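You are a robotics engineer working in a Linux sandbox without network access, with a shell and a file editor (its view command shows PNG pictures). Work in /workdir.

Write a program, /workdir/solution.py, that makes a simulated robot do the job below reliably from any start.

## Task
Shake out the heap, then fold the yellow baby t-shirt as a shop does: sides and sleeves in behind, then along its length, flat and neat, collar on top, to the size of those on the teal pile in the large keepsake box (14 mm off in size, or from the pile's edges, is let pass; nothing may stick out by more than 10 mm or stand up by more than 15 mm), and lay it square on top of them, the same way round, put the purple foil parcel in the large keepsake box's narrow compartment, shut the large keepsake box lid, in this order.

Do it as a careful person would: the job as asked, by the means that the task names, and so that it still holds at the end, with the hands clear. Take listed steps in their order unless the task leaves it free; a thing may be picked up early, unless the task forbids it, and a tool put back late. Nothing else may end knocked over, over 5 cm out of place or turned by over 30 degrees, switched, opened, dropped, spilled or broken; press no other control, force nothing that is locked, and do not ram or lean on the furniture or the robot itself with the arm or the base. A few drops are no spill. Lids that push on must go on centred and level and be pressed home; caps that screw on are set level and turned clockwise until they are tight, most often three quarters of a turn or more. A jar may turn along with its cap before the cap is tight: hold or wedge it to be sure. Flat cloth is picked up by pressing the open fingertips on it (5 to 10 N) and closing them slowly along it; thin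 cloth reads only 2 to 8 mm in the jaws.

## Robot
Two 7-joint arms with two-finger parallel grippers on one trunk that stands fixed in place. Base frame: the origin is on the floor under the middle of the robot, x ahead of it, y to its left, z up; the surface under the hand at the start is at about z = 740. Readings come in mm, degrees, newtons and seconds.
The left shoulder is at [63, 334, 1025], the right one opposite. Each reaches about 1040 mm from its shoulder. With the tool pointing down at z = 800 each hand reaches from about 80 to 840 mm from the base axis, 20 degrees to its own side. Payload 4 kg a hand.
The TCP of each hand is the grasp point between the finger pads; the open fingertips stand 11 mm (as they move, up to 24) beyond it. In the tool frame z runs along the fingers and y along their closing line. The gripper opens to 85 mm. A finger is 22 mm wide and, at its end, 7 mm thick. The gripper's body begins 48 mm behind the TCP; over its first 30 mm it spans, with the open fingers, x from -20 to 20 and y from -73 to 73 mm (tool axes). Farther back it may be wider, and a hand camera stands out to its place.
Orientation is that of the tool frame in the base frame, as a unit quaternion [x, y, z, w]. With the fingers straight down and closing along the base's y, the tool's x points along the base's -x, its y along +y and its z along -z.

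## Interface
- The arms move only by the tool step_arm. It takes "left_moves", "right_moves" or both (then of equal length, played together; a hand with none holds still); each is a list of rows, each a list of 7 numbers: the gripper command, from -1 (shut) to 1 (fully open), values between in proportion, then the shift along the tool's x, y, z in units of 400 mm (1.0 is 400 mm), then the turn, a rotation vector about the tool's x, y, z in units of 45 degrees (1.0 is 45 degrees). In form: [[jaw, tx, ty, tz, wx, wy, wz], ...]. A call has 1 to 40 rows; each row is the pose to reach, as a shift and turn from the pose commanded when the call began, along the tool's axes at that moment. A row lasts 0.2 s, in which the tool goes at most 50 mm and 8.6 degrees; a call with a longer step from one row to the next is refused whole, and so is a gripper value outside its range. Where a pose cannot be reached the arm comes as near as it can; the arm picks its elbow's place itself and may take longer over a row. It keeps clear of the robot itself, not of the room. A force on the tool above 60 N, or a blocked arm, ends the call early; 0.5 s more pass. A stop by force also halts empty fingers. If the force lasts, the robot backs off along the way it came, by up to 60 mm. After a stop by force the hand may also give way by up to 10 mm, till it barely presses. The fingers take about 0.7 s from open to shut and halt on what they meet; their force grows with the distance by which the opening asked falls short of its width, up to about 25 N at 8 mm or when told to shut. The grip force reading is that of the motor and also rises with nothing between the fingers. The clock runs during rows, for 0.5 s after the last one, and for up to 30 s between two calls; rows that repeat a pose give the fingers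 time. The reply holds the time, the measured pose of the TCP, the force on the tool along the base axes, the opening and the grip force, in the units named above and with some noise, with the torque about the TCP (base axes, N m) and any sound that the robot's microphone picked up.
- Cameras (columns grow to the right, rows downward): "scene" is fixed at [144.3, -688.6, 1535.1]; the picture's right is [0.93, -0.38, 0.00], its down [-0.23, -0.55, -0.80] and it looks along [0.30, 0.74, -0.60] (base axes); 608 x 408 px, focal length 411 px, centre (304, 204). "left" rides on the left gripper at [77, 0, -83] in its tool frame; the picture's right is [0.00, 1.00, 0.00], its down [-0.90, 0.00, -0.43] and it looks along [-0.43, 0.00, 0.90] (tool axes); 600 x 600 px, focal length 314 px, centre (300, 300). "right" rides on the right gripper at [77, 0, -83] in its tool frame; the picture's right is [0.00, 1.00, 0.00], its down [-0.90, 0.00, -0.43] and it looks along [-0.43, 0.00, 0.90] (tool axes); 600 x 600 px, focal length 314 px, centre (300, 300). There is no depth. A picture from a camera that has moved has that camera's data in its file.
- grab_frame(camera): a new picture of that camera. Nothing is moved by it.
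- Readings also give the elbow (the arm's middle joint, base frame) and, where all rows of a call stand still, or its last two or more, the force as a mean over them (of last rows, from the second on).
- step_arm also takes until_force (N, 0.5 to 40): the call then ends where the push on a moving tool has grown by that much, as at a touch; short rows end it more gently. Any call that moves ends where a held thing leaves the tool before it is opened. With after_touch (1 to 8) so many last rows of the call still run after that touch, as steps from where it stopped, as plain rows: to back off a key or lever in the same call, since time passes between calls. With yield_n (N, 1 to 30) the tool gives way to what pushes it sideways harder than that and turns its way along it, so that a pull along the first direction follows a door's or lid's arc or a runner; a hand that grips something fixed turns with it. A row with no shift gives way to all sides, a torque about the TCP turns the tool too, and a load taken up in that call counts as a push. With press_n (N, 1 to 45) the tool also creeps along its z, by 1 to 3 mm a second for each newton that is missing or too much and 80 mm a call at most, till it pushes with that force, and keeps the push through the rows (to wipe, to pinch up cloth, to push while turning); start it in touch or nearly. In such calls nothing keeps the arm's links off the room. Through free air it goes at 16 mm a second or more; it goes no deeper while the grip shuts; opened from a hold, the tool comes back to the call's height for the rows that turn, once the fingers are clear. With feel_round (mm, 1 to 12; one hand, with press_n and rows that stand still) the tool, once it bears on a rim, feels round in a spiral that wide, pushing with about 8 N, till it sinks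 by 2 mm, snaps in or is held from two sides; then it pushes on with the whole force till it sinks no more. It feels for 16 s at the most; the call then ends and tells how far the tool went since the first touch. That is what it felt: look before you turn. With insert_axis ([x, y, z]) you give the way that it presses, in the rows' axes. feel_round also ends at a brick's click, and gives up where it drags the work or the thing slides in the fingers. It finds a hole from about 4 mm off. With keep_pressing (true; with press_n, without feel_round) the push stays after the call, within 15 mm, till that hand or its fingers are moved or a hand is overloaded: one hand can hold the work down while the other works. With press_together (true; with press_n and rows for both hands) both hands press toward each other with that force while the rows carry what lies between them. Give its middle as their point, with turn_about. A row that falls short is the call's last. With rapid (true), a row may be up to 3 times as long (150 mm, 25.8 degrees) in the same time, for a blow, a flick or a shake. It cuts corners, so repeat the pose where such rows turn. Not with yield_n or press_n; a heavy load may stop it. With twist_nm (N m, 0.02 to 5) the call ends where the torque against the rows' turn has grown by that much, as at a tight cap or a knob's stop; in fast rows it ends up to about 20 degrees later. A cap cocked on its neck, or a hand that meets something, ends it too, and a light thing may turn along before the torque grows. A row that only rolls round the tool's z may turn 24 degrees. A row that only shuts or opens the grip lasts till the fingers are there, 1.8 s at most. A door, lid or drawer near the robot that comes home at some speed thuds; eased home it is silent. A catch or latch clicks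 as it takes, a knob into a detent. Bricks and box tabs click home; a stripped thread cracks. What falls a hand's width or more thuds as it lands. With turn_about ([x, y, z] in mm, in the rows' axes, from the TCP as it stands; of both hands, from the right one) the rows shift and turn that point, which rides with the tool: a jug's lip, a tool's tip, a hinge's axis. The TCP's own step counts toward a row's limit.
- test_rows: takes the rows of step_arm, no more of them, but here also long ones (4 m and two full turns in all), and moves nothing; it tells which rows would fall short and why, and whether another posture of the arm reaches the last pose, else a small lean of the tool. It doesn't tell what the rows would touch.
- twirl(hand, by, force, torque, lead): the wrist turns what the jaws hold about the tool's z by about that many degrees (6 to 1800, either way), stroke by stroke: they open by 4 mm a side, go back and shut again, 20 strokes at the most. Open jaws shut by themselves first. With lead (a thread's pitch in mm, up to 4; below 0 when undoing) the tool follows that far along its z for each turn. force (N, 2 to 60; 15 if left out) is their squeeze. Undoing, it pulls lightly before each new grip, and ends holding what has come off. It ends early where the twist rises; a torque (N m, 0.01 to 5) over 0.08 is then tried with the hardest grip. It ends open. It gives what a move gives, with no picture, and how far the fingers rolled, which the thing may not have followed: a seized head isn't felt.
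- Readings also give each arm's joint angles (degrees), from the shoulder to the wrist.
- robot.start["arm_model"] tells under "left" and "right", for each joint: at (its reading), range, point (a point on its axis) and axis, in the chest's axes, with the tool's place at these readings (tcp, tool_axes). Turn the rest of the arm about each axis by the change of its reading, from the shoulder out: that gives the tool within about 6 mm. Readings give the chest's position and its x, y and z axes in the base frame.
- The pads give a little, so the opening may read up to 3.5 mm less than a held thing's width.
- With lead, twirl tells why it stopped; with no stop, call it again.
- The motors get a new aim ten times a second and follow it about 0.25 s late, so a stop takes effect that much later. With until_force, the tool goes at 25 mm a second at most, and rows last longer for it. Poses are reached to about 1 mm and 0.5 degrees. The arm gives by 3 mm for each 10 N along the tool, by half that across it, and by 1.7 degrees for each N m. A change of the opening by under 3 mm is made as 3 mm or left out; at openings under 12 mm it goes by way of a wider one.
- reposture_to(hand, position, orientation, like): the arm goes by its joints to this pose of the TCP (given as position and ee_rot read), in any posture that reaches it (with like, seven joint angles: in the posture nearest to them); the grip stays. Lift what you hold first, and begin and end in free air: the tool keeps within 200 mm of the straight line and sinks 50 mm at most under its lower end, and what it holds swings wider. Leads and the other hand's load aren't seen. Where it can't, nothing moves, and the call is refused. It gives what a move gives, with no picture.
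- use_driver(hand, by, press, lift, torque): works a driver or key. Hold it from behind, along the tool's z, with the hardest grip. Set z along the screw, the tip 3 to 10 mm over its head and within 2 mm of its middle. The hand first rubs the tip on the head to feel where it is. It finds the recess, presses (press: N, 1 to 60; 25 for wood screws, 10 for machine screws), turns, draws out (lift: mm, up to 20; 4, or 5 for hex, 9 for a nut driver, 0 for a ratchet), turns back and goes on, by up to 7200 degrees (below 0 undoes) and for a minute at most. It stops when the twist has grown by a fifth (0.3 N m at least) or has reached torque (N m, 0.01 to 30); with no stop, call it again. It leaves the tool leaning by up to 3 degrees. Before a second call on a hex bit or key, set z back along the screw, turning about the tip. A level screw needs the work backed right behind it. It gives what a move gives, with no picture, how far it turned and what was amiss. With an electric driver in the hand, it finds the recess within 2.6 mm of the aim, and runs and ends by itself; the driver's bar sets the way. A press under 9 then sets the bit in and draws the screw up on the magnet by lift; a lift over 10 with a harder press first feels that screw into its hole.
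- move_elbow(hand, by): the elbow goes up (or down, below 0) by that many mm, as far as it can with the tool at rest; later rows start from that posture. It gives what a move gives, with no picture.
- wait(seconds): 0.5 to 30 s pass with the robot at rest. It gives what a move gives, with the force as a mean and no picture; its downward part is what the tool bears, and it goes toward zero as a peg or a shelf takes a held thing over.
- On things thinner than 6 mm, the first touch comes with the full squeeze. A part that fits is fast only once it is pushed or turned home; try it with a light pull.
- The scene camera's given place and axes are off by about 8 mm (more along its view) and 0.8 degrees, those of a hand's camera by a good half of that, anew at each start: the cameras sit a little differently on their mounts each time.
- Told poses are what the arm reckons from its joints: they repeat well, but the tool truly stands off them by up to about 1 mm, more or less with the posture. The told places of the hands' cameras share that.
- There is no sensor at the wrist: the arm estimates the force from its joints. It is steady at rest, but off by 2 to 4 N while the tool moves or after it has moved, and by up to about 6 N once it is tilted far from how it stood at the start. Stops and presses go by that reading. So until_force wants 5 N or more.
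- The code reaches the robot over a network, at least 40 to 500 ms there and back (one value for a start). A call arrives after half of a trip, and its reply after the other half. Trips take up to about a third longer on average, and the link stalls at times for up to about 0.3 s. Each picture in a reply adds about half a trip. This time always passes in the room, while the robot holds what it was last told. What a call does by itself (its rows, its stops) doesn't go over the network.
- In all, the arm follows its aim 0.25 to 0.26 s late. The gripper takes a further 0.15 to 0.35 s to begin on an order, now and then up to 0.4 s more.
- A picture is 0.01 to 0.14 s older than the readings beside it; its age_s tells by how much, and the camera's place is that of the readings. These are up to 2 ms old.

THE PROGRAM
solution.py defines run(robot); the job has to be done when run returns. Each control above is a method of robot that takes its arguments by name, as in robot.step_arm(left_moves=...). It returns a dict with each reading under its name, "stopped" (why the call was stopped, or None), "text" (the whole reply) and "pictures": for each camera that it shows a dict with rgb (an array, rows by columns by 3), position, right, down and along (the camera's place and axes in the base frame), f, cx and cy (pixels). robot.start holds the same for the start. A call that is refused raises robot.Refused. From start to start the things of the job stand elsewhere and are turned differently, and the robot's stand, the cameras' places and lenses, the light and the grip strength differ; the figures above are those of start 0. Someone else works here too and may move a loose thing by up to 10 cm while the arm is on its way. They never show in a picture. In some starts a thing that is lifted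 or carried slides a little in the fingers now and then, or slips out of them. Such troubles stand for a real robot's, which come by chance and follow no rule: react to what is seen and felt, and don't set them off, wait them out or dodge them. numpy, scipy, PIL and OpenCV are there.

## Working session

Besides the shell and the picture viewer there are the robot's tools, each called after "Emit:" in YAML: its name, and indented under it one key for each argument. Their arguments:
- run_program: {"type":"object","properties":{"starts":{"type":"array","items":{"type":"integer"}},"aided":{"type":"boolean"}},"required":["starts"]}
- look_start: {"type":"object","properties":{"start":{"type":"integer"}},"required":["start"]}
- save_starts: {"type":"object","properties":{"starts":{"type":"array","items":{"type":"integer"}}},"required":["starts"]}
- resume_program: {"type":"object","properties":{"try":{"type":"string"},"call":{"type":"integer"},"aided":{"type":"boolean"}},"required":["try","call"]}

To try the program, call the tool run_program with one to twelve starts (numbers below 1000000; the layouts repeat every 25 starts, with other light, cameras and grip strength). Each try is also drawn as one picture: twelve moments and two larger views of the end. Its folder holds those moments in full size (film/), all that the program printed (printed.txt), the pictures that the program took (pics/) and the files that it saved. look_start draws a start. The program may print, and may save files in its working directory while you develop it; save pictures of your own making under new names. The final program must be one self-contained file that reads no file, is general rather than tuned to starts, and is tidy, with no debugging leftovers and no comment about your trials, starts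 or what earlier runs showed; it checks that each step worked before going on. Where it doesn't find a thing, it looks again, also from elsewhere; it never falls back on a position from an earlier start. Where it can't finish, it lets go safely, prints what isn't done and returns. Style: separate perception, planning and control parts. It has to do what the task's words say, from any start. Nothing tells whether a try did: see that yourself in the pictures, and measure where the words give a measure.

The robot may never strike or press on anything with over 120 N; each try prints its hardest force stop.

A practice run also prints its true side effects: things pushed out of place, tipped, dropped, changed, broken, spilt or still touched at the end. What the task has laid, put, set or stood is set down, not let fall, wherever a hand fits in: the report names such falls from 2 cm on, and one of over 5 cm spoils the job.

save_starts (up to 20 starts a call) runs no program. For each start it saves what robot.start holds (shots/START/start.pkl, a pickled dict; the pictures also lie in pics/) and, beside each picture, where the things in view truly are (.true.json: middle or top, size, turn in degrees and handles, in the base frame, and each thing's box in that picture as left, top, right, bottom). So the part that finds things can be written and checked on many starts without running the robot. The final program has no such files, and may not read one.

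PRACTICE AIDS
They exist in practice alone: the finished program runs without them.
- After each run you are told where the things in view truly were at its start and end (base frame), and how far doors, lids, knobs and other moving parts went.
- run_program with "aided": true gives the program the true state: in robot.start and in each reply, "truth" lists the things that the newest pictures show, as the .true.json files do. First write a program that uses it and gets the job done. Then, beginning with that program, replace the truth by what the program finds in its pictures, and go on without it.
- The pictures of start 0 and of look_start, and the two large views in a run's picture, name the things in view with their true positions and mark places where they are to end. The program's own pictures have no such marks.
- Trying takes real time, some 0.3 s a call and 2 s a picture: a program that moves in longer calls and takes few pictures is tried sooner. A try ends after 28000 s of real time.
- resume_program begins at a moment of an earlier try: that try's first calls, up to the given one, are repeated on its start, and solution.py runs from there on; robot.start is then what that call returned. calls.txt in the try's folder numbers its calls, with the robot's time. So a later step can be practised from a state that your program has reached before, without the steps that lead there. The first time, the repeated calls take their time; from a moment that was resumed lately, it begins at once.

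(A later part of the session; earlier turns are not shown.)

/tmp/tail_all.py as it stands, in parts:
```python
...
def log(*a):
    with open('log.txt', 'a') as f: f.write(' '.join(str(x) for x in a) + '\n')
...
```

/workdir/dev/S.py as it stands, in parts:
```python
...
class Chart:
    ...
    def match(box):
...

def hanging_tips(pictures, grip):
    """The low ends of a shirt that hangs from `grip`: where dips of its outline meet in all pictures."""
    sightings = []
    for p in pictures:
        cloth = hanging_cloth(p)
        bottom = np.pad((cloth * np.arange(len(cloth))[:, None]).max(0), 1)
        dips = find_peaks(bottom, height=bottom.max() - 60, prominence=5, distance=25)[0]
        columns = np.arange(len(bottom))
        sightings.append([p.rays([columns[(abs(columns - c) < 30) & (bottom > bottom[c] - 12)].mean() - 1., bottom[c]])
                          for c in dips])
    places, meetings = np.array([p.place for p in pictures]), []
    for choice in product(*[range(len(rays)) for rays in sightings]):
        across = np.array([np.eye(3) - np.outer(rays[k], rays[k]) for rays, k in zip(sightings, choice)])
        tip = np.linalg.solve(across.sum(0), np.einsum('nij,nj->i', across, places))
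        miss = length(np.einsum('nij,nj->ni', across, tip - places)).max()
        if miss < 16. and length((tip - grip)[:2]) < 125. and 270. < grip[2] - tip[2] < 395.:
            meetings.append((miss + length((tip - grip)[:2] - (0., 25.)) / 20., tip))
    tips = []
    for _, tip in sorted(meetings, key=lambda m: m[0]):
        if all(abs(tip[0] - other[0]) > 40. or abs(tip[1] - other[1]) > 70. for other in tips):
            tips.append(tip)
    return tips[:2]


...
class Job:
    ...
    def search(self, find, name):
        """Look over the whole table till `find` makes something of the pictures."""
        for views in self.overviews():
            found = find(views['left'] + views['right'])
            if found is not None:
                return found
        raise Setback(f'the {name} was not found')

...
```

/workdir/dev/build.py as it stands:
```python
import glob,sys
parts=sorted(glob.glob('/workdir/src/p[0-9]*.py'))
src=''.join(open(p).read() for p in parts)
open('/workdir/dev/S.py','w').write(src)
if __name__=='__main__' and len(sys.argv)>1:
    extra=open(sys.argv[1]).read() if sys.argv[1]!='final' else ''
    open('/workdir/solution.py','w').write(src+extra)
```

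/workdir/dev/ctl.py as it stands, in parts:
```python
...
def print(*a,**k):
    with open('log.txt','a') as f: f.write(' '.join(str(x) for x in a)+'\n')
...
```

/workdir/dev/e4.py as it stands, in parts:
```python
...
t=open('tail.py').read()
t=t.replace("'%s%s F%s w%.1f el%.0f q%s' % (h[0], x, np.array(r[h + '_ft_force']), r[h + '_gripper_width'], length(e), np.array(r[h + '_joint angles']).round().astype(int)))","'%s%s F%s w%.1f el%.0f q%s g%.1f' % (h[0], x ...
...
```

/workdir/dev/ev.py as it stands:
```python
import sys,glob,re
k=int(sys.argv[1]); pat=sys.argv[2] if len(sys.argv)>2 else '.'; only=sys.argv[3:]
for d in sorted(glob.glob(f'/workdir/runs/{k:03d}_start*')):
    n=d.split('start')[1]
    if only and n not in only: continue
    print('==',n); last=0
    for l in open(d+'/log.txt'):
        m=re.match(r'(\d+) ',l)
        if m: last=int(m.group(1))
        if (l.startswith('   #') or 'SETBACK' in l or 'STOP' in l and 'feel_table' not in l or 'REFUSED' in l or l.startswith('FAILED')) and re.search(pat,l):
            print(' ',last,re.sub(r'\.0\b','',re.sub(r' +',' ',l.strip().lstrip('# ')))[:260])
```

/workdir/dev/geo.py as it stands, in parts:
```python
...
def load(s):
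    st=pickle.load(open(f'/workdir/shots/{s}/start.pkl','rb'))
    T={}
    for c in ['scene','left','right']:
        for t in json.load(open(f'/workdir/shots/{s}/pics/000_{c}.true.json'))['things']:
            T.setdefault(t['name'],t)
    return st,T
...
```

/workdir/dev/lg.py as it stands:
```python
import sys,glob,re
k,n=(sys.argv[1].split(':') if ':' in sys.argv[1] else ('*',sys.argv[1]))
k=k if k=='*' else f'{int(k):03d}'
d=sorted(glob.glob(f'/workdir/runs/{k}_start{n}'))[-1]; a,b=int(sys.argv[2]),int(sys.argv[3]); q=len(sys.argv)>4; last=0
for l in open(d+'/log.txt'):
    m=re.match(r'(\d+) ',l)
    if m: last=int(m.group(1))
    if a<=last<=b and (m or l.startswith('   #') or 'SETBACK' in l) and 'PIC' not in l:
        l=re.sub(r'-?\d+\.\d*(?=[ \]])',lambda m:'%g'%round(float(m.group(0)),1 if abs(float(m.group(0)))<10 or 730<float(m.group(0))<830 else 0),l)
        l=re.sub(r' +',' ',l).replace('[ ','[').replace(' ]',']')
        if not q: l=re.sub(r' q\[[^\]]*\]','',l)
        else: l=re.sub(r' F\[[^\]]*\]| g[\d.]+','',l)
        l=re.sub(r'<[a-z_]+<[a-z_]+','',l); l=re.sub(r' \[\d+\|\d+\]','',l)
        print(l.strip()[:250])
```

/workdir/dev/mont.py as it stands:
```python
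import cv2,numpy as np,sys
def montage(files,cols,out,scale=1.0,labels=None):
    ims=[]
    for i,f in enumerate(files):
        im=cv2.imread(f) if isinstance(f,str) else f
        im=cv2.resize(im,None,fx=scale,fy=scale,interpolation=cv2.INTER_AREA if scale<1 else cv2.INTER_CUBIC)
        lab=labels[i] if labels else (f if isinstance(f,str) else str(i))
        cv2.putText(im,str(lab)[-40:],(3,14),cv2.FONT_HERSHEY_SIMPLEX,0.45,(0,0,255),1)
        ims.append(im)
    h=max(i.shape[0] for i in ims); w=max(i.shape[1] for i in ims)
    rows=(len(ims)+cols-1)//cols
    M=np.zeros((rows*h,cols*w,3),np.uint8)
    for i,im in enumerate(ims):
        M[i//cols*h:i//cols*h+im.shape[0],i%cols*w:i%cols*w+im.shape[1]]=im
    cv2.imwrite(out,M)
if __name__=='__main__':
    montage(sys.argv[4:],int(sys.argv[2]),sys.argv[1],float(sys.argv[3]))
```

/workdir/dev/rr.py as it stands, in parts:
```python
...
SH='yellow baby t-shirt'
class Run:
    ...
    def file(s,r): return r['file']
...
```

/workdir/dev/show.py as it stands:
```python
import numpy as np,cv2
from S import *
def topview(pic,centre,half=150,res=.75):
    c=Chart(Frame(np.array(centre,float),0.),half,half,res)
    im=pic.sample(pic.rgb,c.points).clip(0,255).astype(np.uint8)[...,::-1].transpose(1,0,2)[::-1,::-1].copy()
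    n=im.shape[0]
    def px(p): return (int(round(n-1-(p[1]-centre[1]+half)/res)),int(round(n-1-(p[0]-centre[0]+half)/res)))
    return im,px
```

```bash
cd /workdir/dev; python3 lg.py 23:4004 384 397 | cut -c1-150; python3 lg.py 23:4004 427 445 | grep -E 'take_parcel|set_down' | cut -c1-150; for n in 4001 4005 4007 4008 4011 4012 4019 4023; do echo == $n; python3 lg.py 23:$n 1 999 | grep -E 'take_parcel|set_down|parcel_in_slot' | sed -e 's/ el[0-9]*//' -e 's/\[[-0-9. ]* \([0-9.]*\) [-0-9.]* [-0-9.]* [-0-9.]*\] F/ z\1 F/' -e 's/STOP.*/STOP/' -e 's/^[0-9]* [a-z_]* step [0-9]* //' | tr '\n' '|' | cut -c1-520; echo; done
```

```text
384 step 1 l[340 230 1169 20 0.3 0.1] F[-0.8 1.4 0.3] w60 el84 g0.1 r[594 -264 1004 7.8 -7.7 8] F[-0.3 -0.9 -1.5] w60 el41 g0.1
385 step 2 l[339 230 1229 20 0.3 0.1] F[-0.1 -0.2 -0.6] w60 el85 g0 r[594 -263 1064 7.9 -7.9 8.2] F[0.2 -1 -0.1] w60 el35 g0.1
386 send move 0 l[339 230 1229 20 0.3 0.1] F[0.2 -0.3 -0.7] w60 el85 g0
387 send step 8 l[495 373 924 4.7 7.9 0.1] F[1.5 0.6 -0.3] w85 el153 g0.1 r[339 -230 1170 -20 0.2 0.2] F[1 -3.1 -0.3] w85 el4 g0
388 send move 0 l[495 373 924 4.8 8.3 0.2] F[-0.1 -0.1 0.3] w85 el69 g0.1
390 send step 9 l[556 376 818.2 -56 -0.1 0.3] F[0.4 0.5 1.1] w70 el134 g0.2 r[339 -229 1170 -20 -0.1 0.4] F[0.6 -2.1 -0.4] w70 el3 g0.1
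391 send move 0 l[556 376 818.5 -56 0 0.3] F[0.8 0.5 0.3] w70 el92 g0.1 !! left hand out of reach, approached as far as the arm can: row 1
393 take_parcel step 12 l[556 376 758.5 -56 0 0.3] F[-0.1 -0.2 0.3] w70 el139 g0
394 take_parcel step 1 l[556 376 758.7 -56 0 0.3] F[-0.2 0 0.6] w38 el139 g14
395 take_parcel step 4 l[556 376 828.7 -56 0.3 0.2] F[0.6 0.1 -0.5] w38 el141 g13
396 send move 0 l[556 376 829.1 -56 0.4 0.2] F[-0.4 -0.5 -0.2] w38 el88 g13 !! left hand out of reach, approached as far as the arm can: row 1
397 send step 7 l[534 47 838 -0.2 0.1 0.2] F[-0.9 0.6 0.2] w38 el287 g13 r[338 -314 1169 -20 -0.1 0.4] F[1.3 -0.1 -1.3] w70 el5 g0.1
433 take_parcel step 12 r[549 8.8 757.5 13 -0 0.1] F[0.1 -2.1 0.6] w70 el53 g0.2
434 take_parcel step 1 r[549 8.8 757.9 13 -0 0.1] F[0.4 -1.7 0.5] w36 el54 g0.1
435 take_parcel step 1 r[549 9 758 13 -0 0.1] F[0.4 -1.8 0.6] w34 el54 g13
436 take_parcel step 4 r[548 9 828.3 13 -0 0.1] F[1.3 -1.8 -1.6] w34 el51 g12
437 set_down_parcel step 2 r[549 9.9 884 13 -0 0.1] F[0.3 -0.8 -1.4] w34 el48 g12
440 set_down_parcel step 1 r[624 -360 862 8.4 0 -0.1] F[0.8 -1.2 0.6] w34 el52 g12
441 set_down_parcel step 24 r[624 -360 800.1 8.4 0 0] F[1 -1.7 0.2] w34 el53 g11 STOP stopped in row 24 (right hand): the force on the tool changed by
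442 set_down_parcel step 1 r[624 -358 799.7 8.4 -0.1 0.1] F[0.5 0.6 -0.4] w45 el53 g0
443 set_down_parcel step 6 r[625 -361 880 8.4 0 0] F[1.1 -1.6 -3] w46 el50 g0.1
== 4001
l z761.8 F[-0.2 0.9 -1.3] w70 g0.1|l z761.8 F[-0.3 0.7 -1] w39 g7.6|l z832 F[-0.1 2.7 -2.4] w39 g7.2|l z884 F[0.9 2.2 -1.9] w39 g7.7|l z866 F[0.1 1.5 -2.4] w39 g7.4|l z819.1 F[0.2 2.4 -1.7] w39 g7.2 STOP|l z820.5 F[-1.1 3.2 -1] w46 g0.2|l z884 F[0.9 2 -0.8] w46 g0|# parcel_in_slot True|

== 4005
r z760.8 F[0.6 -1.6 -0.5] w70 g0|r z760.9 F[0.4 -1.5 0] w39 g5.9|r z831 F[-0.8 -1.6 -2.1] w39 g6|r z881 F[0.5 -1.3 -3.1] w39 g5.9|r z865 F[-0.3 -1 -0.2] w39 g6|r z813.4 F[-0.4 0.5 -1.9] w39 g6.2 STOP|r z813.2 F[-0.7 1.1 -2.1] w46 g0|r z885 F[0.6 -0.7 -1.6] w46 g0.1|# parcel_in_slot True|

== 4007
l z756.6 F[0.3 -1.8 0.2] w71 g0.1|l z756.8 F[2.2 -0.7 3.1] w39 g10|l z827.2 F[1.3 -1.9 -1.5] w39 g9.9|l z816.4 F[0.1 1.1 0.6] w39 g10|l z762.5 F[2.5 -0.6 0.6] w39 g10 STOP|l z762.4 F[2.7 -0.4 0.3] w46 g0|l z838 F[2.4 -0.1 -0.2] w46 g0|r z756.3 F[-1.8 0.5 0.7] w70 g0|r z756.3 F[-1.2 0.7 0.3] w38 g11|r z826.4 F[-1.2 1.1 -1.3] w38 g12|r z882 F[-1.5 0.4 -1.9] w38 g10|r z863 F[-0.1 -0.1 -1.9] w38 g10|r z812.1 F[-1.6 2.5 -3] w38 g10 STOP|r z813.7 F[-0.2 2.9 -1.8] w46 g0.1|r z881 F[-1.4 0.1 -2.1] w46 g0|# parcel_in_slot T

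== 4008
r z756.5 F[-0.6 1.6 3.6] w70 g0.1|r z757 F[0.6 2.4 3.3] w38 g11|r z826.8 F[0 1.8 -0.3] w38 g11|r z882 F[-0.3 1.9 -0.2] w38 g11|r z862 F[-0.8 2 0.7] w38 g11|r z799.1 F[-0.3 -0.1 2.9] w38 g11 STOP|r z798.2 F[-0.1 3.5 1.8] w45 g0|r z880 F[2.3 2 0.2] w46 g0.1|# parcel_in_slot True|

== 4011
r z759.8 F[-1.5 1.6 2.4] w70 g0.1|r z760.2 F[-0.6 1.5 2.4] w39 g7.5|r z829.9 F[-2.1 1.6 -1.5] w39 g7.2|r z885 F[-2.8 0.7 -0.7] w39 g7.7|r z863 F[-2 0.3 1.2] w39 g7.5|r z802.2 F[-1.3 1 3.5] w39 g7.4 STOP|r z801.2 F[-1.5 3.9 2.2] w45 g0|r z882 F[-0.5 1.1 -1.1] w46 g0.1|# parcel_in_slot True|

== 4012
l z767.3 F[-1.2 0.5 0.6] w70 g0 STOP|l z756.5 F[1.1 1 -1.1] w70 g0|l z757.2 F[0.7 1 -0.3] w39 g7.3|l z826.1 F[-1.1 -0.8 -2.7] w39 g6.9|l z818 F[-0.5 1.7 -1.3] w39 g7.6|l z756.8 F[-1.6 0 -0.1] w39 g8.9 STOP|l z756.8 F[-1.6 0 0.3] w46 g0.1|l z838 F[0.1 1.3 -1.4] w46 g0.2|r z760.5 F[0.4 0.2 1.1] w70 g0|r z761.2 F[0.5 -0.1 2.8] w39 g8.7|r z830 F[1.6 -2.2 0] w39 g8.9|r z884 F[2.3 -0.4 -0.9] w39 g8.4|r z864 F[1 0.5 0.2] w39 g8.3|r z803.3 F[1.5 -0.8 0.1] w39 g9.3 STOP|r z802.8 F[3.5 0.6 -0.5] w46 g0|r z882 F[1.1 0.4 -0.9]

== 4019
l z759.9 F[0.7 -0.7 0.7] w70 g0|l z760.7 F[0.4 -0.8 1.3] w39 g7.8|l z829.9 F[0 0.8 -0.9] w39 g7.7|l z886 F[0.7 -0.2 -1.2] w39 g8.1|l z864 F[0.5 -0.6 -0.4] w39 g7.7|l z802.4 F[0 1.1 1.1] w39 g7.8 STOP|l z802 F[-1.2 4 0.4] w46 g0.1|l z882 F[-0.3 -0.7 -1.8] w46 g0.1|# parcel_in_slot True|

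== 4023
l z757.2 F[-0.6 -1.2 0.9] w70 g0|l z757.6 F[-0.3 -1 1.5] w39 g11|l z827.3 F[-1.4 0.1 -1.1] w39 g10|l z819.2 F[-0.4 -0.3 -0.5] w39 g11|l z761.1 F[0 0 0.4] w39 g10 STOP|l z760.1 F[0.1 0.7 0.3] w46 g0.1|l z837 F[0.5 1.7 -1.3] w46 g0|r z758.8 F[0.1 -1 1] w70 g0.1|r z758.8 F[-0.1 -0.8 1] w39 g10|r z828.3 F[-0.8 -1.8 -1.1] w39 g10|r z885 F[-0.1 0.3 0.9] w39 g9.9|r z861 F[-1 -1.4 1.1] w39 g9.9|r z798.2 F[-0.4 -0.8 2.6] w39 g9.7 STOP|r z798 F[-2.5 1.8 0.6] w45 g0.1|r z879 F[0 -0.5 0.6] w46 g0|# parcel_in_slot True|
```

```bash
cd /workdir/dev; python3 lg.py 23:4007 139 151 q | cut -c1-200; echo; python3 lg.py 23:4004 200 217 q | cut -c1-200; python3 ev.py 23 'hanging_tips' | tr '\n' ' ' | sed -e 's/hanging_tips//g' -e 's/\.[0-9]//g' -e 's/==/\n==/g' -e 's/  */ /g' | cut -c1-420
```

```text
139 carry_cloth step 3 l[621 256 764 91 7 -18] w4.3 el131 q[-164 -52 -142 90 -60 58 -43] r[617 168 764 81 9.7 19] w10 el35 q[33 61 -11 60 0 40 44]
# fold_onto_pile raised the shoulders were not caught
SETBACK Setback('the shoulders were not caught') ['stack_shirt', 'new', 'fold_onto_pile', 'gather_shoulders']
140 put_down_cloth wait 0 l[621 256 764.3 91 7.1 -18] w4.3 el132 q[-164 -52 -143 90 -60 58 -43] r[617 168 764.1 81 9.6 19] w10 el35 q[33 61 -11 60 0 40 44]
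141 let_go wait 0 l[621 256 764.3 91 7.1 -18] w4.3 el132 q[-164 -52 -143 90 -60 58 -43] r[617 168 764.1 81 9.6 19] w10 el35 q[33 61 -11 60 0 40 44]
142 let_go step 5 l[613 274 821.3 91 7.2 -18] w41 el148 q[-162 -48 -135 89 -58 66 -44] r[607 149 819.5 81 9.6 19] w40 el37 q[32 54 -12 64 0 43 45]
143 send move 0 l[613 274 820.8 91 7.1 -18] w41 el89 q[-172 -44 -153 89 -46 57 -51] !! left hand out of reach, approached as far as the arm can: row 1
144 send step 12 l[342 232 1171 20 0.1 -0.3] w85 el18 q[-124 1 -139 80 0 101 -35] r[457 -131 971 12 24 -7.8] w85 el37 q[67 13 30 110 20 47 -40]
146 send step 3 l[342 232 1170 20 -0.2 0.1] w85 el20 q[-124 0 -139 80 0 101 -35] r[508 -155 995 12 7.7 0.1] w85 el33 q[38 20 20 89 -5 65 -6]
148 send step 3 l[342 232 1170 20 -0.4 0.1] w85 el20 q[-124 0 -139 80 0 101 -35] r[564 -183 1003 12 -8.1 8] w85 el32 q[19 36 18 61 -19 92 9]
# __init__ raised the shirt is not on the pile
# take_shirt_back raised the shirt is not on the pile
150 send step 6 l[455 208 1091 -0.2 24 -0] w85 el9 q[-116 3 -139 101 12 60 -27] r[340 -230 1169 -20 0 -0] w85 el7 q[38 -2 18 82 1 100 -40]

200 put_down_cloth wait 0 l[426 303 916 -100 -16 -88] w85 el198 q[-60 77 -46 87 -22 87 132] r[479 55 1250 90 15 53] w7.2 el40 q[-13 10 -40 82 -41 57 78]
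201 put_down_cloth step 1 l[426 303 916 -100 -16 -88] w40 el197 q[-60 77 -46 87 -22 87 132]
202 put_down_cloth step 25 l[340 466 1170 20 0.2 -0.1] w40 el5 q[-46 1 -20 79 0 100 6] r[479 55 1250 90 15 53] w7.2 el40 q[-13 10 -40 82 -41 57 78]
203 put_down_cloth step 12 r[483 106 1180 45 20 -0] w6.8 el24 q[50 37 -15 30 27 103 -8]
204 put_down_cloth step 8 r[433 106 1180 45 20 0.2] w6.8 el29 q[52 31 -17 40 27 100 -14]
205 put_down_cloth step 15 r[663 105 756.4 45 20 0.1] w6.5 el34 q[37 64 -12 54 30 51 -13]
206 let_go wait 0 l[340 465 1170 20 0.2 -0.1] w40 el4 q[-46 1 -20 79 0 100 6] r[663 105 755.4 45 20 0.1] w6.5 el34 q[37 64 -12 54 31 51 -13]
207 let_go step 5 l[340 465 1170 20 0.2 -0.1] w40 el4 q[-46 1 -20 79 0 100 6] r[643 105 810.7 45 20 0.1] w40 el40 q[37 58 -14 57 31 54 -14]
208 send step 13 l[406 104 1092 -0.2 24 -0] w85 el61 q[-56 -7 -93 98 9 62 -40] r[339 -254 1170 -20 -0.1 0.1] w85 el2 q[9 -2 -5 82 0 101 -35]
210 send step 4 l[564 104 1130 -0.1 0.5 0.1] w85 el87 q[-143 -42 -125 33 -36 114 -8] r[339 -254 1170 -20 -0.2 0] w85 el2 q[9 -2 -5 82 0 101 -35]
211 send move 0 l[564 103 1130 -0.2 0.3 0.2] w85 el54 q[-148 -39 -148 33 -21 111 -13]
# pile_moved False
# pile_moved False
# find_hem (None, 'area', np.int64(24416), 'print', np.int64(540))
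213 take_cloth step 11 l[341 408 1171 20 0.3 0.1] w40 el4 q[-145 2 -128 81 2 100 -3] r[554 48 801 22 0 -0.1] w40 el43 q[31 55 -14 62 13 65 -23]
214 take_cloth step 9 r[554 51 742.5 22 0.3 0.8] w4.3 el44 q[31 59 -14 65 14 57 -23]
215 carry_cloth step 19 l[340 415 1171 20 0.2 0] w40 el6 q[-145 2 -127 80 2 100 -1] r[478 56 1249 90 14 53] w4 el84 q[-29 16 -64 82 -28 52 70]
216 catch_other_cuff move 0 r[478 56 1250 90 14 53] w4 el78 q[-27 15 -62 82 -30 53 71]
217 catch_other_cuff step 25 l[454 354 1066 -29 -6.4 -36] w85 el152 q[-176 -35 -119 77 -47 118 81] !! left hand out of reach, approached as far as the arm can: row 11 (row 11: joint 1, 6 at its end (1
# lay_by_cuffs raised a move ended early: out of reach
SETBACK Setback('a move ended early: out of reach') ['spread_shirt', 'new', 'lay_by_cuffs', 'catch_other_cuff', 'travel', 'play']

== 4000 41 [[-56, 28, -347], [42, 79, -332]] 
== 4001 38 [[-58, 23, -358], [32, 69, -350]] 
== 4004 38 [[-58, 33, -362], [52, 41, -351]] 154 [] 160 [] 166 [] 187 [] 193 [] 199 [] 
== 4005 38 [[-56, 21, -369], [50, 32, -362]] 
== 4007 38 [[50, 32, -354], [-65, 42, -353]] 
== 4008 38 [[33, 61, -333]] 58 [[-26, 12, -349], [28, 89, -327]] 172 [] 178 [] 184 [] 205 [[50, 37, -346]] 235 [[-3, 66, -318]] 266 [[-30, 64, -362], [52, 62, -344]] 
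== 4011 39 [[20, 67, -359]] 163 [] 169 [] 175 [] 196 [] 202 [] 208 [] 232 [] 238 [] 244 [] 268 [] 274 [] 280 [] 303 [[30, 5, -311]] 323 [[-2, 87, -365]] 353 [[63, 7, -346], [-14, 50, -356]] 
== 4012 38 [[-52, -13, -313]] 58 [[-6, 53, -355]] 78 [[28, 60, -369], [-50, 39, -374]] 
== 4014 38 [[33, 63, -336]] 58 [[-40, 56, -342], [41, 15, -334]] 77 [[54, -6, -355], [-47, 68, -350]] 
== 4016 41 [[-61, 35, -347], [49, 47, -338]] 
== 4019 38 [[27, 66, -350]] 169 [] 175 [] 181 [] 214 [] 220 [] 226 [] 245 [] 251 [] 257 [] 276 [[-36, 37, -348], [60, 39, -316]] 311 [] 317 [] 323 [] 346 [] 352 [] 358 [] 
== 4023 38 [[24, 69, -350]] 153 [] 159 [] 165 [] 187 [[32, 63, -330]] 237 [] 243 [] 249 [] 277 [[1, -9, -357], [18, 107, -306]] 300 [[6, 48, -317]] 319 [[48, 63, -296], [-56, 11, -325]] 
```

```bash
cd /workdir/dev; cat > t56.py <<'E'
import re,glob,collections,sys,numpy as np
k=int(sys.argv[1]); lim=int(sys.argv[2]) if len(sys.argv)>2 else 999
C=collections.defaultdict(list)
for d in sorted(glob.glob(f'/workdir/runs/{k:03d}_start*')):
    first={}
    for l in open(d+'/log.txt'):
        m=re.match(r'(\d+) \[\S+\] (\S+) ',l)
        if not m or int(m.group(1))>lim: continue
        for h,p,q in re.findall(r' ([lr])\[([^\]]*)\] F.*?q\[([^\]]*)\]',l):
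            q=np.array(q.split(),float)
            C[(h,'<'.join(m.group(2).split('<')[:3]))].append(q)
            if abs(q[2])>80 and h not in first: first[h]=(m.group(1),m.group(2),np.array(p.split(),float).round().astype(int).tolist(),q.astype(int).tolist())
    print(d[-4:],first)
for key,v in sorted(C.items()):
    v=np.array(v)
    if v[:,1].min()<6: print(key,len(v),'q2<6:',(v[:,1]<6).sum(),'min',v[:,1].min(),'|q3|max',abs(v[:,2]).max())
E
python3 t56.py 23 135 | cut -c1-250
```

```text
4000 {}
4001 {}
4004 {}
4005 {}
4007 {'l': ('72', 'send<inspect<shirt_outline', [454, 208, 1091, 0, 24, 0], [-75, 7, -106, 101, 21, 61, -36])}
4008 {}
4011 {}
4012 {}
4014 {'l': ('116', 'send<inspect<shirt_outline', [301, 94, 1107, -15, 16, -8], [126, 41, 136, 104, 141, -91, -157])}
4016 {}
4019 {}
4023 {}
('l', 'carry_cloth<fold_onto_pile<stack_shirt') 23 q2<6: 2 min -79.0 |q3|max 128.0
('l', 'carry_cloth<gather_shoulders<fold_onto_pile') 24 q2<6: 10 min -51.0 |q3|max 162.0
('l', 'carry_cloth<hang_by<lay_by_cuffs') 17 q2<6: 17 min -5.0 |q3|max 33.0
('l', 'carry_cloth<shake_and_lay<lay_by_cuffs') 35 q2<6: 6 min -14.0 |q3|max 31.0
('l', 'carry_cloth<shake_and_lay<lay_by_edge') 24 q2<6: 1 min 2.0 |q3|max 33.0
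('l', 'carry_cloth<turn_over<fold_side') 50 q2<6: 4 min -80.0 |q3|max 158.0
('l', 'gather_shoulders<fold_onto_pile<stack_shirt') 13 q2<6: 3 min -54.0 |q3|max 138.0
('l', 'overviews<survey') 36 q2<6: 36 min -2.0 |q3|max 14.0
('l', 'pat<neaten_strip<stack_shirt') 20 q2<6: 2 min -62.0 |q3|max 143.0
('l', 'put_down_cloth<_put<take_shirt_back') 2 q2<6: 2 min -3.0 |q3|max 24.0
('l', 'send<inspect<box_view') 22 q2<6: 22 min -5.0 |q3|max 137.0
('l', 'send<inspect<measure_stack') 21 q2<6: 21 min -5.0 |q3|max 28.0
('l', 'send<inspect<shirt_outline') 266 q2<6: 128 min -71.0 |q3|max 164.0
('l', 'send<inspect<survey') 48 q2<6: 25 min -2.0 |q3|max 26.0
('l', 'send<pat<neaten_strip') 12 q2<6: 3 min -42.0 |q3|max 158.0
('l', 'send<take_shirt_back<stack_shirt') 1 q2<6: 1 min -3.0 |q3|max 24.0
('l', 'shake_and_lay<lay_by_cuffs<spread_shirt') 34 q2<6: 6 min -14.0 |q3|max 28.0
('l', 'shake_and_lay<lay_by_edge<lay_by_hem') 24 q2<6: 3 min -4.0 |q3|max 32.0
('l', 'survey') 12 q2<6: 12 min -3.0 |q3|max 11.0
('l', 'take_cloth<fold_onto_pile<stack_shirt') 21 q2<6: 3 min -80.0 |q3|max 123.0
('l', 'take_cloth<hang_by<lay_by_cuffs') 17 q2<6: 17 min -2.0 |q3|max 17.0
('l', 'take_cloth<turn_over<fold_side') 103 q2<6: 7 min -72.0 |q3|max 162.0
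('l', 'turn_over<fold_side<stack_shirt') 47 q2<6: 2 min -75.0 |q3|max 129.0
('r', 'carry_cloth<fold_onto_pile<stack_shirt') 22 q2<6: 2 min 2.0 |q3|max 49.0
('r', 'carry_cloth<hang_by<lay_by_cuffs') 17 q2<6: 6 min -4.0 |q3|max 67.0
('r', 'carry_cloth<shake_and_lay<lay_by_cuffs') 36 q2<6: 4 min -14.0 |q3|max 68.0
('r', 'carry_cloth<shake_and_lay<lay_by_edge') 24 q2<6: 1 min 5.0 |q3|max 27.0
('r', 'overviews<survey') 36 q2<6: 36 min -2.0 |q3|max 27.0
('r', 'send<inspect<box_view') 23 q2<6: 1 min -13.0 |q3|max 49.0
('r', 'send<inspect<measure_stack') 22 q2<6: 1 min -1.0 |q3|max 57.0
('r', 'send<inspect<shirt_outline') 222 q2<6: 199 min -23.0 |q3|max 73.0
('r', 'send<inspect<survey') 48 q2<6: 26 min -7.0 |q3|max 38.0
('r', 'send<pat<neaten_strip') 10 q2<6: 10 min -6.0 |q3|max 60.0
('r', 'send<stroke_in<neaten_strip') 23 q2<6: 23 min -6.0 |q3|max 60.0
('r', 'shake_and_lay<lay_by_cuffs<spread_shirt') 34 q2<6: 5 min -17.0 |q3|max 57.0
('r', 'shake_and_lay<lay_by_edge<lay_by_hem') 24 q2<6: 2 min 0.0 |q3|max 28.0
('r', 'survey') 12 q2<6: 12 min -2.0 |q3|max 14.0
('r', 'take_cloth<hang_by<lay_by_cuffs') 37 q2<6: 1 min -12.0 |q3|max 69.0
('r', 'take_cloth<turn_over<fold_side') 49 q2<6: 45 min -7.0 |q3|max 65.0
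```

```bash
cd /workdir/dev; python3 lg.py 23:4014 108 124 q | grep -v '#' | sed 's/ r\[.*//' | cut -c1-200; echo; python3 lg.py 23:4007 61 76 q | grep -v '#'| sed 's/ r\[.*//' | cut -c1-200; python3 - <<'E'
import pickle
s=pickle.load(open('/workdir/shots/7/start.pkl','rb')); m=s['arm_model']['left']; print(m['range'])
E
```

```text
109 send step 4 l[408 38 1127 0 -0.2 -0.1] w85 el33 q[28 21 -20 62 7 98 -45]
111 take_cloth step 8 l[370 -138 800.7 -9.4 9.5 -1.8] w32 el44 q[53 44 -13 88 24 46 -69]
112 take_cloth step 9 l[371 -139 743.8 -9.7 10 -1.8] w3.2 el42 q[54 49 -12 89 27 39 -72]
113 carry_cloth step 12 l[369 42 752.6 -9.6 7.7 -35] w3.2 el95 q[3 45 -23 137 40 -23 -47]
114 turn_over step 7 l[369 71 821.7 -9.6 7.5 -34] w20 el162 q[-21 38 -49 136 51 -3 -58]
115 send move 0 l[369 70 821 -9.9 7.2 -35] w20 el67 q[-3 30 -23 136 85 -20 -93]
116 send step 7 l[301 94 1107 -15 16 -8.2] w85 el329 q[126 41 136 104 141 -91 -157]
117 send repo 0 l[300 92 1107 -15 16 -8] w85 el1 q[53 -10 1 102 8 71 -39]
119 send step 4 l[406 37 1129 -0.2 0.1 0.1] w85 el11 q[46 20 9 63 -3 98 -38]
121 take_cloth step 8 l[557 154 800.4 0.1 0.1 -0.1] w32 el20 q[24 43 8 87 -7 50 -14]
122 take_cloth step 9 l[559 151 742.3 0 0.3 -0.3] w2.8 el18 q[24 48 7 89 -8 43 -13]
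123 carry_cloth step 8 l[558 74 751.8 0.5 2.8 29] w2.8 el57 q[50 64 22 61 5 73 -40]
124 turn_over step 7 l[557 49 820.3 0.4 3 27] w20 el50 q[50 59 21 56 5 81 -39]

61 carry_cloth step 8 l[775.6 164 749.8 2.7 11 -34] w3.5 el44 q[-8 68 -14 54 -28 51 17]
62 turn_over step 7 l[774.5 188 818.4 2.8 11 -34] w20 el40 q[-9 63 -14 54 -27 57 14]
63 send step 10 l[454 208 1092 -0.4 24 -0.3] w85 el4 q[17 -3 -7 102 10 60 -27]
65 send step 3 l[558 207 1124 -0.2 7.9 -0.1] w85 el8 q[13 22 -3 61 3 89 -16]
67 take_cloth step 9 l[592 8.9 800.7 -17 28 -9.1] w32 el27 q[42 41 10 103 20 8 -38]
68 take_cloth step 9 l[595 10 747 -17 29 -9] w2 el45 q[45 48 14 104 19 0 -40]
69 carry_cloth step 15 l[582 221 753 -17 30 -34] w2.3 el137 q[-32 55 -31 120 55 -19 -22]
70 turn_over step 7 l[581 250 821.1 -17 30 -34] w20 el228 q[-51 56 -56 119 68 3 -31]
71 send move 0 l[582 249 820.6 -17 30 -34] w20 el222 q[-50 55 -55 119 49 2 -12] !! left hand out of reach, approached as far as the arm can: row 1
72 send step 7 l[454 208 1091 -0.1 24 -0.4] w85 el38 q[-75 7 -106 101 21 61 -36]
74 send step 3 l[557 207 1124 -0.1 7.8 0.2] w85 el146 q[-134 -33 -110 60 -34 98 11]
75 send move 0 l[557 207 1123 -0.2 7.8 0.2] w85 el55 q[-153 -23 -154 61 -9 90 -4]
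[[-175.0, 175.0], [-126.0, 126.0], [-175.0, 175.0], [2.0, 145.0], [-175.0, 175.0], [-117.0, 117.0], [-175.0, 175.0]]
```

```bash
cd /workdir/dev; cat > t57.py <<'E'
import re,glob,sys
for k in sys.argv[1:]:
  for d in sorted(glob.glob(f'/workdir/runs/{int(k):03d}_start*')):
    out=[]
    for l in open(d+'/log.txt'):
        m=re.match(r'(\d+) \[\S+\] (\S+) step',l)
        if m and re.search('fold_onto_pile|gather|fold_M|^ ',m.group(2)+' ') or (m and int(k)<23) or (int(k)<23 and re.match(r'\d+ \[\S+\]  step',l)):
            w=re.findall(r' w([\d.]+)',l); f=re.findall(r'F\[[^\]]* (\S+)\]',l)
            if len(w)==2 and max(map(float,w))<15: out.append(('G(%s)'%'/'.join(f) if m and m.group(2).startswith('gather') else '')+'/'.join(w))
    print(d[-13:],' '.join(out))
E
python3 t57.py 23 21 22 | cut -c1-230; cat > t58.py <<'E'
from rr import *
ims=[];labs=[]
for n,calls in((4007,(122,123,129,130)),(4023,(119,120,124,125))):
    R=Run(n,'023')
    for r in R.rec:
        if r['n'] in calls: ims.append(cv2.imread(R.file(r))[60:460,100:500]); labs.append(f"{n} {r['n']}")
montage(ims,4,'/workdir/view/a.png',.9,labs)
E
python3 t58.py
```

```text
023_start4000 2.4/4.1 2.4/3.7 G(13.1/6.6)6.8/7.5 6.1/6.8 6.1/6.8 6.1/6.5
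023_start4001 5.2/4.4 3.6/4.0 G(15.9/12.5)7.2/8.5 5.6/8.1 5.2/8.1 5.6/8.1
023_start4004 2.0/3.2 2.0/3.2 G(17.3/13.7)6.5/7.6 4.0/6.5 4.0/6.5 4.0/6.5
023_start4005 4.4/4.4 3.3/4.1 G(10.8)6.3/8.1 3.7/6.7 3.7/6.3 3.7/6.7
023_start4007 2.3/3.9 2.3/3.9 G(19.1/10.3)4.3/8.2 2.7/7.0 2.7/7.0 G(20.3/13.2)7.0/10.5 6.2/10.5 6.2/10.5 G(21.8/13.4)4.3/10.5 4.3/10.1 4.3/10.1
023_start4008 4.1/5.9 3.2/2.7 G(13.4/23.7)8.1/7.6 7.6/6.8 7.6/6.8 G(19.6/23.6)7.3/7.3 6.8/6.5 6.8/6.5 G(22.8/28.8)10.0/6.8 9.2/6.5 9.2/6.5 5.7/2.4 2.7/2.4 G(13.6/21.3)4.1/5.9 4.1/5.1 4.1/5.1 3.5/5.1
023_start4011 2.4/5.1 2.4/2.4 G(14.2/13.6)6.0/6.3 3.6/4.5 3.6/4.5 3.6/4.5
023_start4012 6.0/5.6 3.2/3.2 G(13.4/8.3)6.8/8.0 6.4/7.2 6.4/7.2 6.0/7.2
023_start4014 2.8/6.8 2.8/2.8 G(18.4/19.5)7.6/8.0 5.6/7.2 5.6/7.2 G(25.8/27.4)7.6/7.2 6.8/6.4 6.8/6.4 6.8/6.4
023_start4016 7.4/4.7 3.1/4.3 G(19.2/8.2)6.2/7.4 5.9/7.0 5.9/7.0 5.9/7.0
023_start4019 6.9/3.2 3.6/2.8 G(18.4/8.9)6.9/7.6 5.6/7.1 5.6/7.1 G(23.5/7.6)8.0/10.4 6.9/9.9 6.9/9.9 7.1/9.9 7.1/9.9
023_start4023 6.8/5.3 3.7/4.3 G(19.1)4.3/9.9 4.0/9.3 4.0/9.3 4.0/9.9 4.0/9.9 G(28.4/16.6)6.8/10.8 4.3/9.9 4.7/9.9
021_start3033 2.4/1.7 2.4/1.7 4.3/1.7 3.6/1.7 3.6/1.7 3.6/1.7 3.6/1.7 4.1/1.7
022_start3033 2.4/1.9 2.4/1.7 3.6/4.3 3.6/3.6 3.6/3.1 3.6/3.1 3.6/3.1 3.6/3.6
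```

View /workdir/view/a.png

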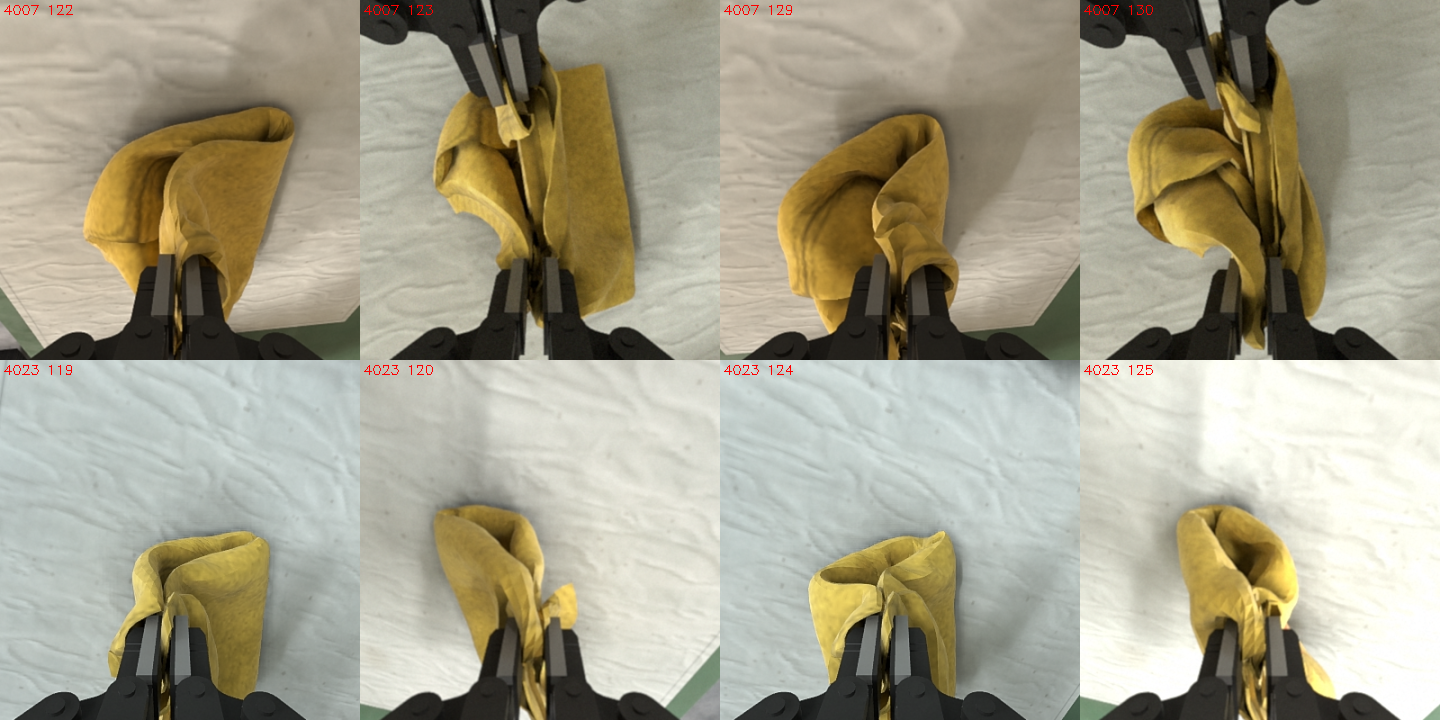

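```bash
cd /workdir/dev; cat > t59.py <<'E'
from rr import *
ims=[];labs=[]
for n,calls in((4004,(154,187)),(4008,(172,)),(4011,(163,196,232)),(4019,(169,214,311)),(4023,(153,237)),(4001,(38,))):
    R=Run(n,'023')
    for c in calls:
        r=[r for r in R.rec if r['n']<=c][-2]; grip=r['pose']['right'][:3]; t=r['truth'].get(SH)
        prev=[x for x in R.rec if x['n']<c and 'shirt_outline' in x['where']][-1]
        ims+= [cv2.imread(R.file(prev))[20:400,110:490],cv2.resize(cv2.imread(R.file(r)),(380,380))]; labs+=[f"{n} {prev['n']}",f"{r['n']}"]
        if t: print(n,c,(np.array(t['own_corners'])-grip).round().astype(int).tolist(),(np.array(t['neck'])-grip).round())
montage(ims,8,'/workdir/view/a.png',.6,labs)
E
python3 t59.py
```

```text
4004 154 [[-55, 23, -161], [-36, 30, -111], [-6, 24, -80], [-60, 90, -162]] [  75.   19. -111.]
4004 187 [[-75, 51, -91], [-69, 41, -40], [-53, 44, -34], [22, 89, -150]] [-53.  -5. -85.]
4008 172 [[-61, 83, -238], [65, 19, -263], [-33, 59, -75], [-60, 9, -195]] [-6. 14.  1.]
4011 163 [[-8, 58, -152], [-32, -7, -113], [7, 65, -43], [-58, 55, -189]] [ 54.  69. -91.]
4011 196 [[-37, 37, -181], [-15, 8, -132], [22, 47, -43], [-40, 91, -164]] [ 69.  17. -52.]
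4011 232 [[-67, 104, -144], [-62, 50, -114], [-3, 44, -17], [56, 38, -135]] [-39.  29. -38.]
4019 169 [[-16, 26, -149], [-23, -13, -62], [-13, 46, -188], [-43, 59, -261]] [   5.   21. -232.]
4019 214 [[15, 35, -112], [32, 25, -27], [-17, 45, -135], [-49, 22, -221]] [  23.   44. -163.]
4019 311 [[17, 10, -402], [16, 48, -266], [-2, -10, 9], [-30, -37, -366]] [ -22.   36. -165.]
4023 153 [[-45, 30, -116], [-60, 4, 4], [24, 40, -111], [21, 63, -268]] [ -64.   21. -174.]
4023 237 [[65, -27, -53], [16, 25, -3], [-5, -20, 8], [19, 5, -246]] [ -52.   52. -141.]
4001 38 [[-70, 6, -369], [6, 33, -245], [-2, 0, 2], [38, 42, -357]] [  26.  -46. -165.]
```

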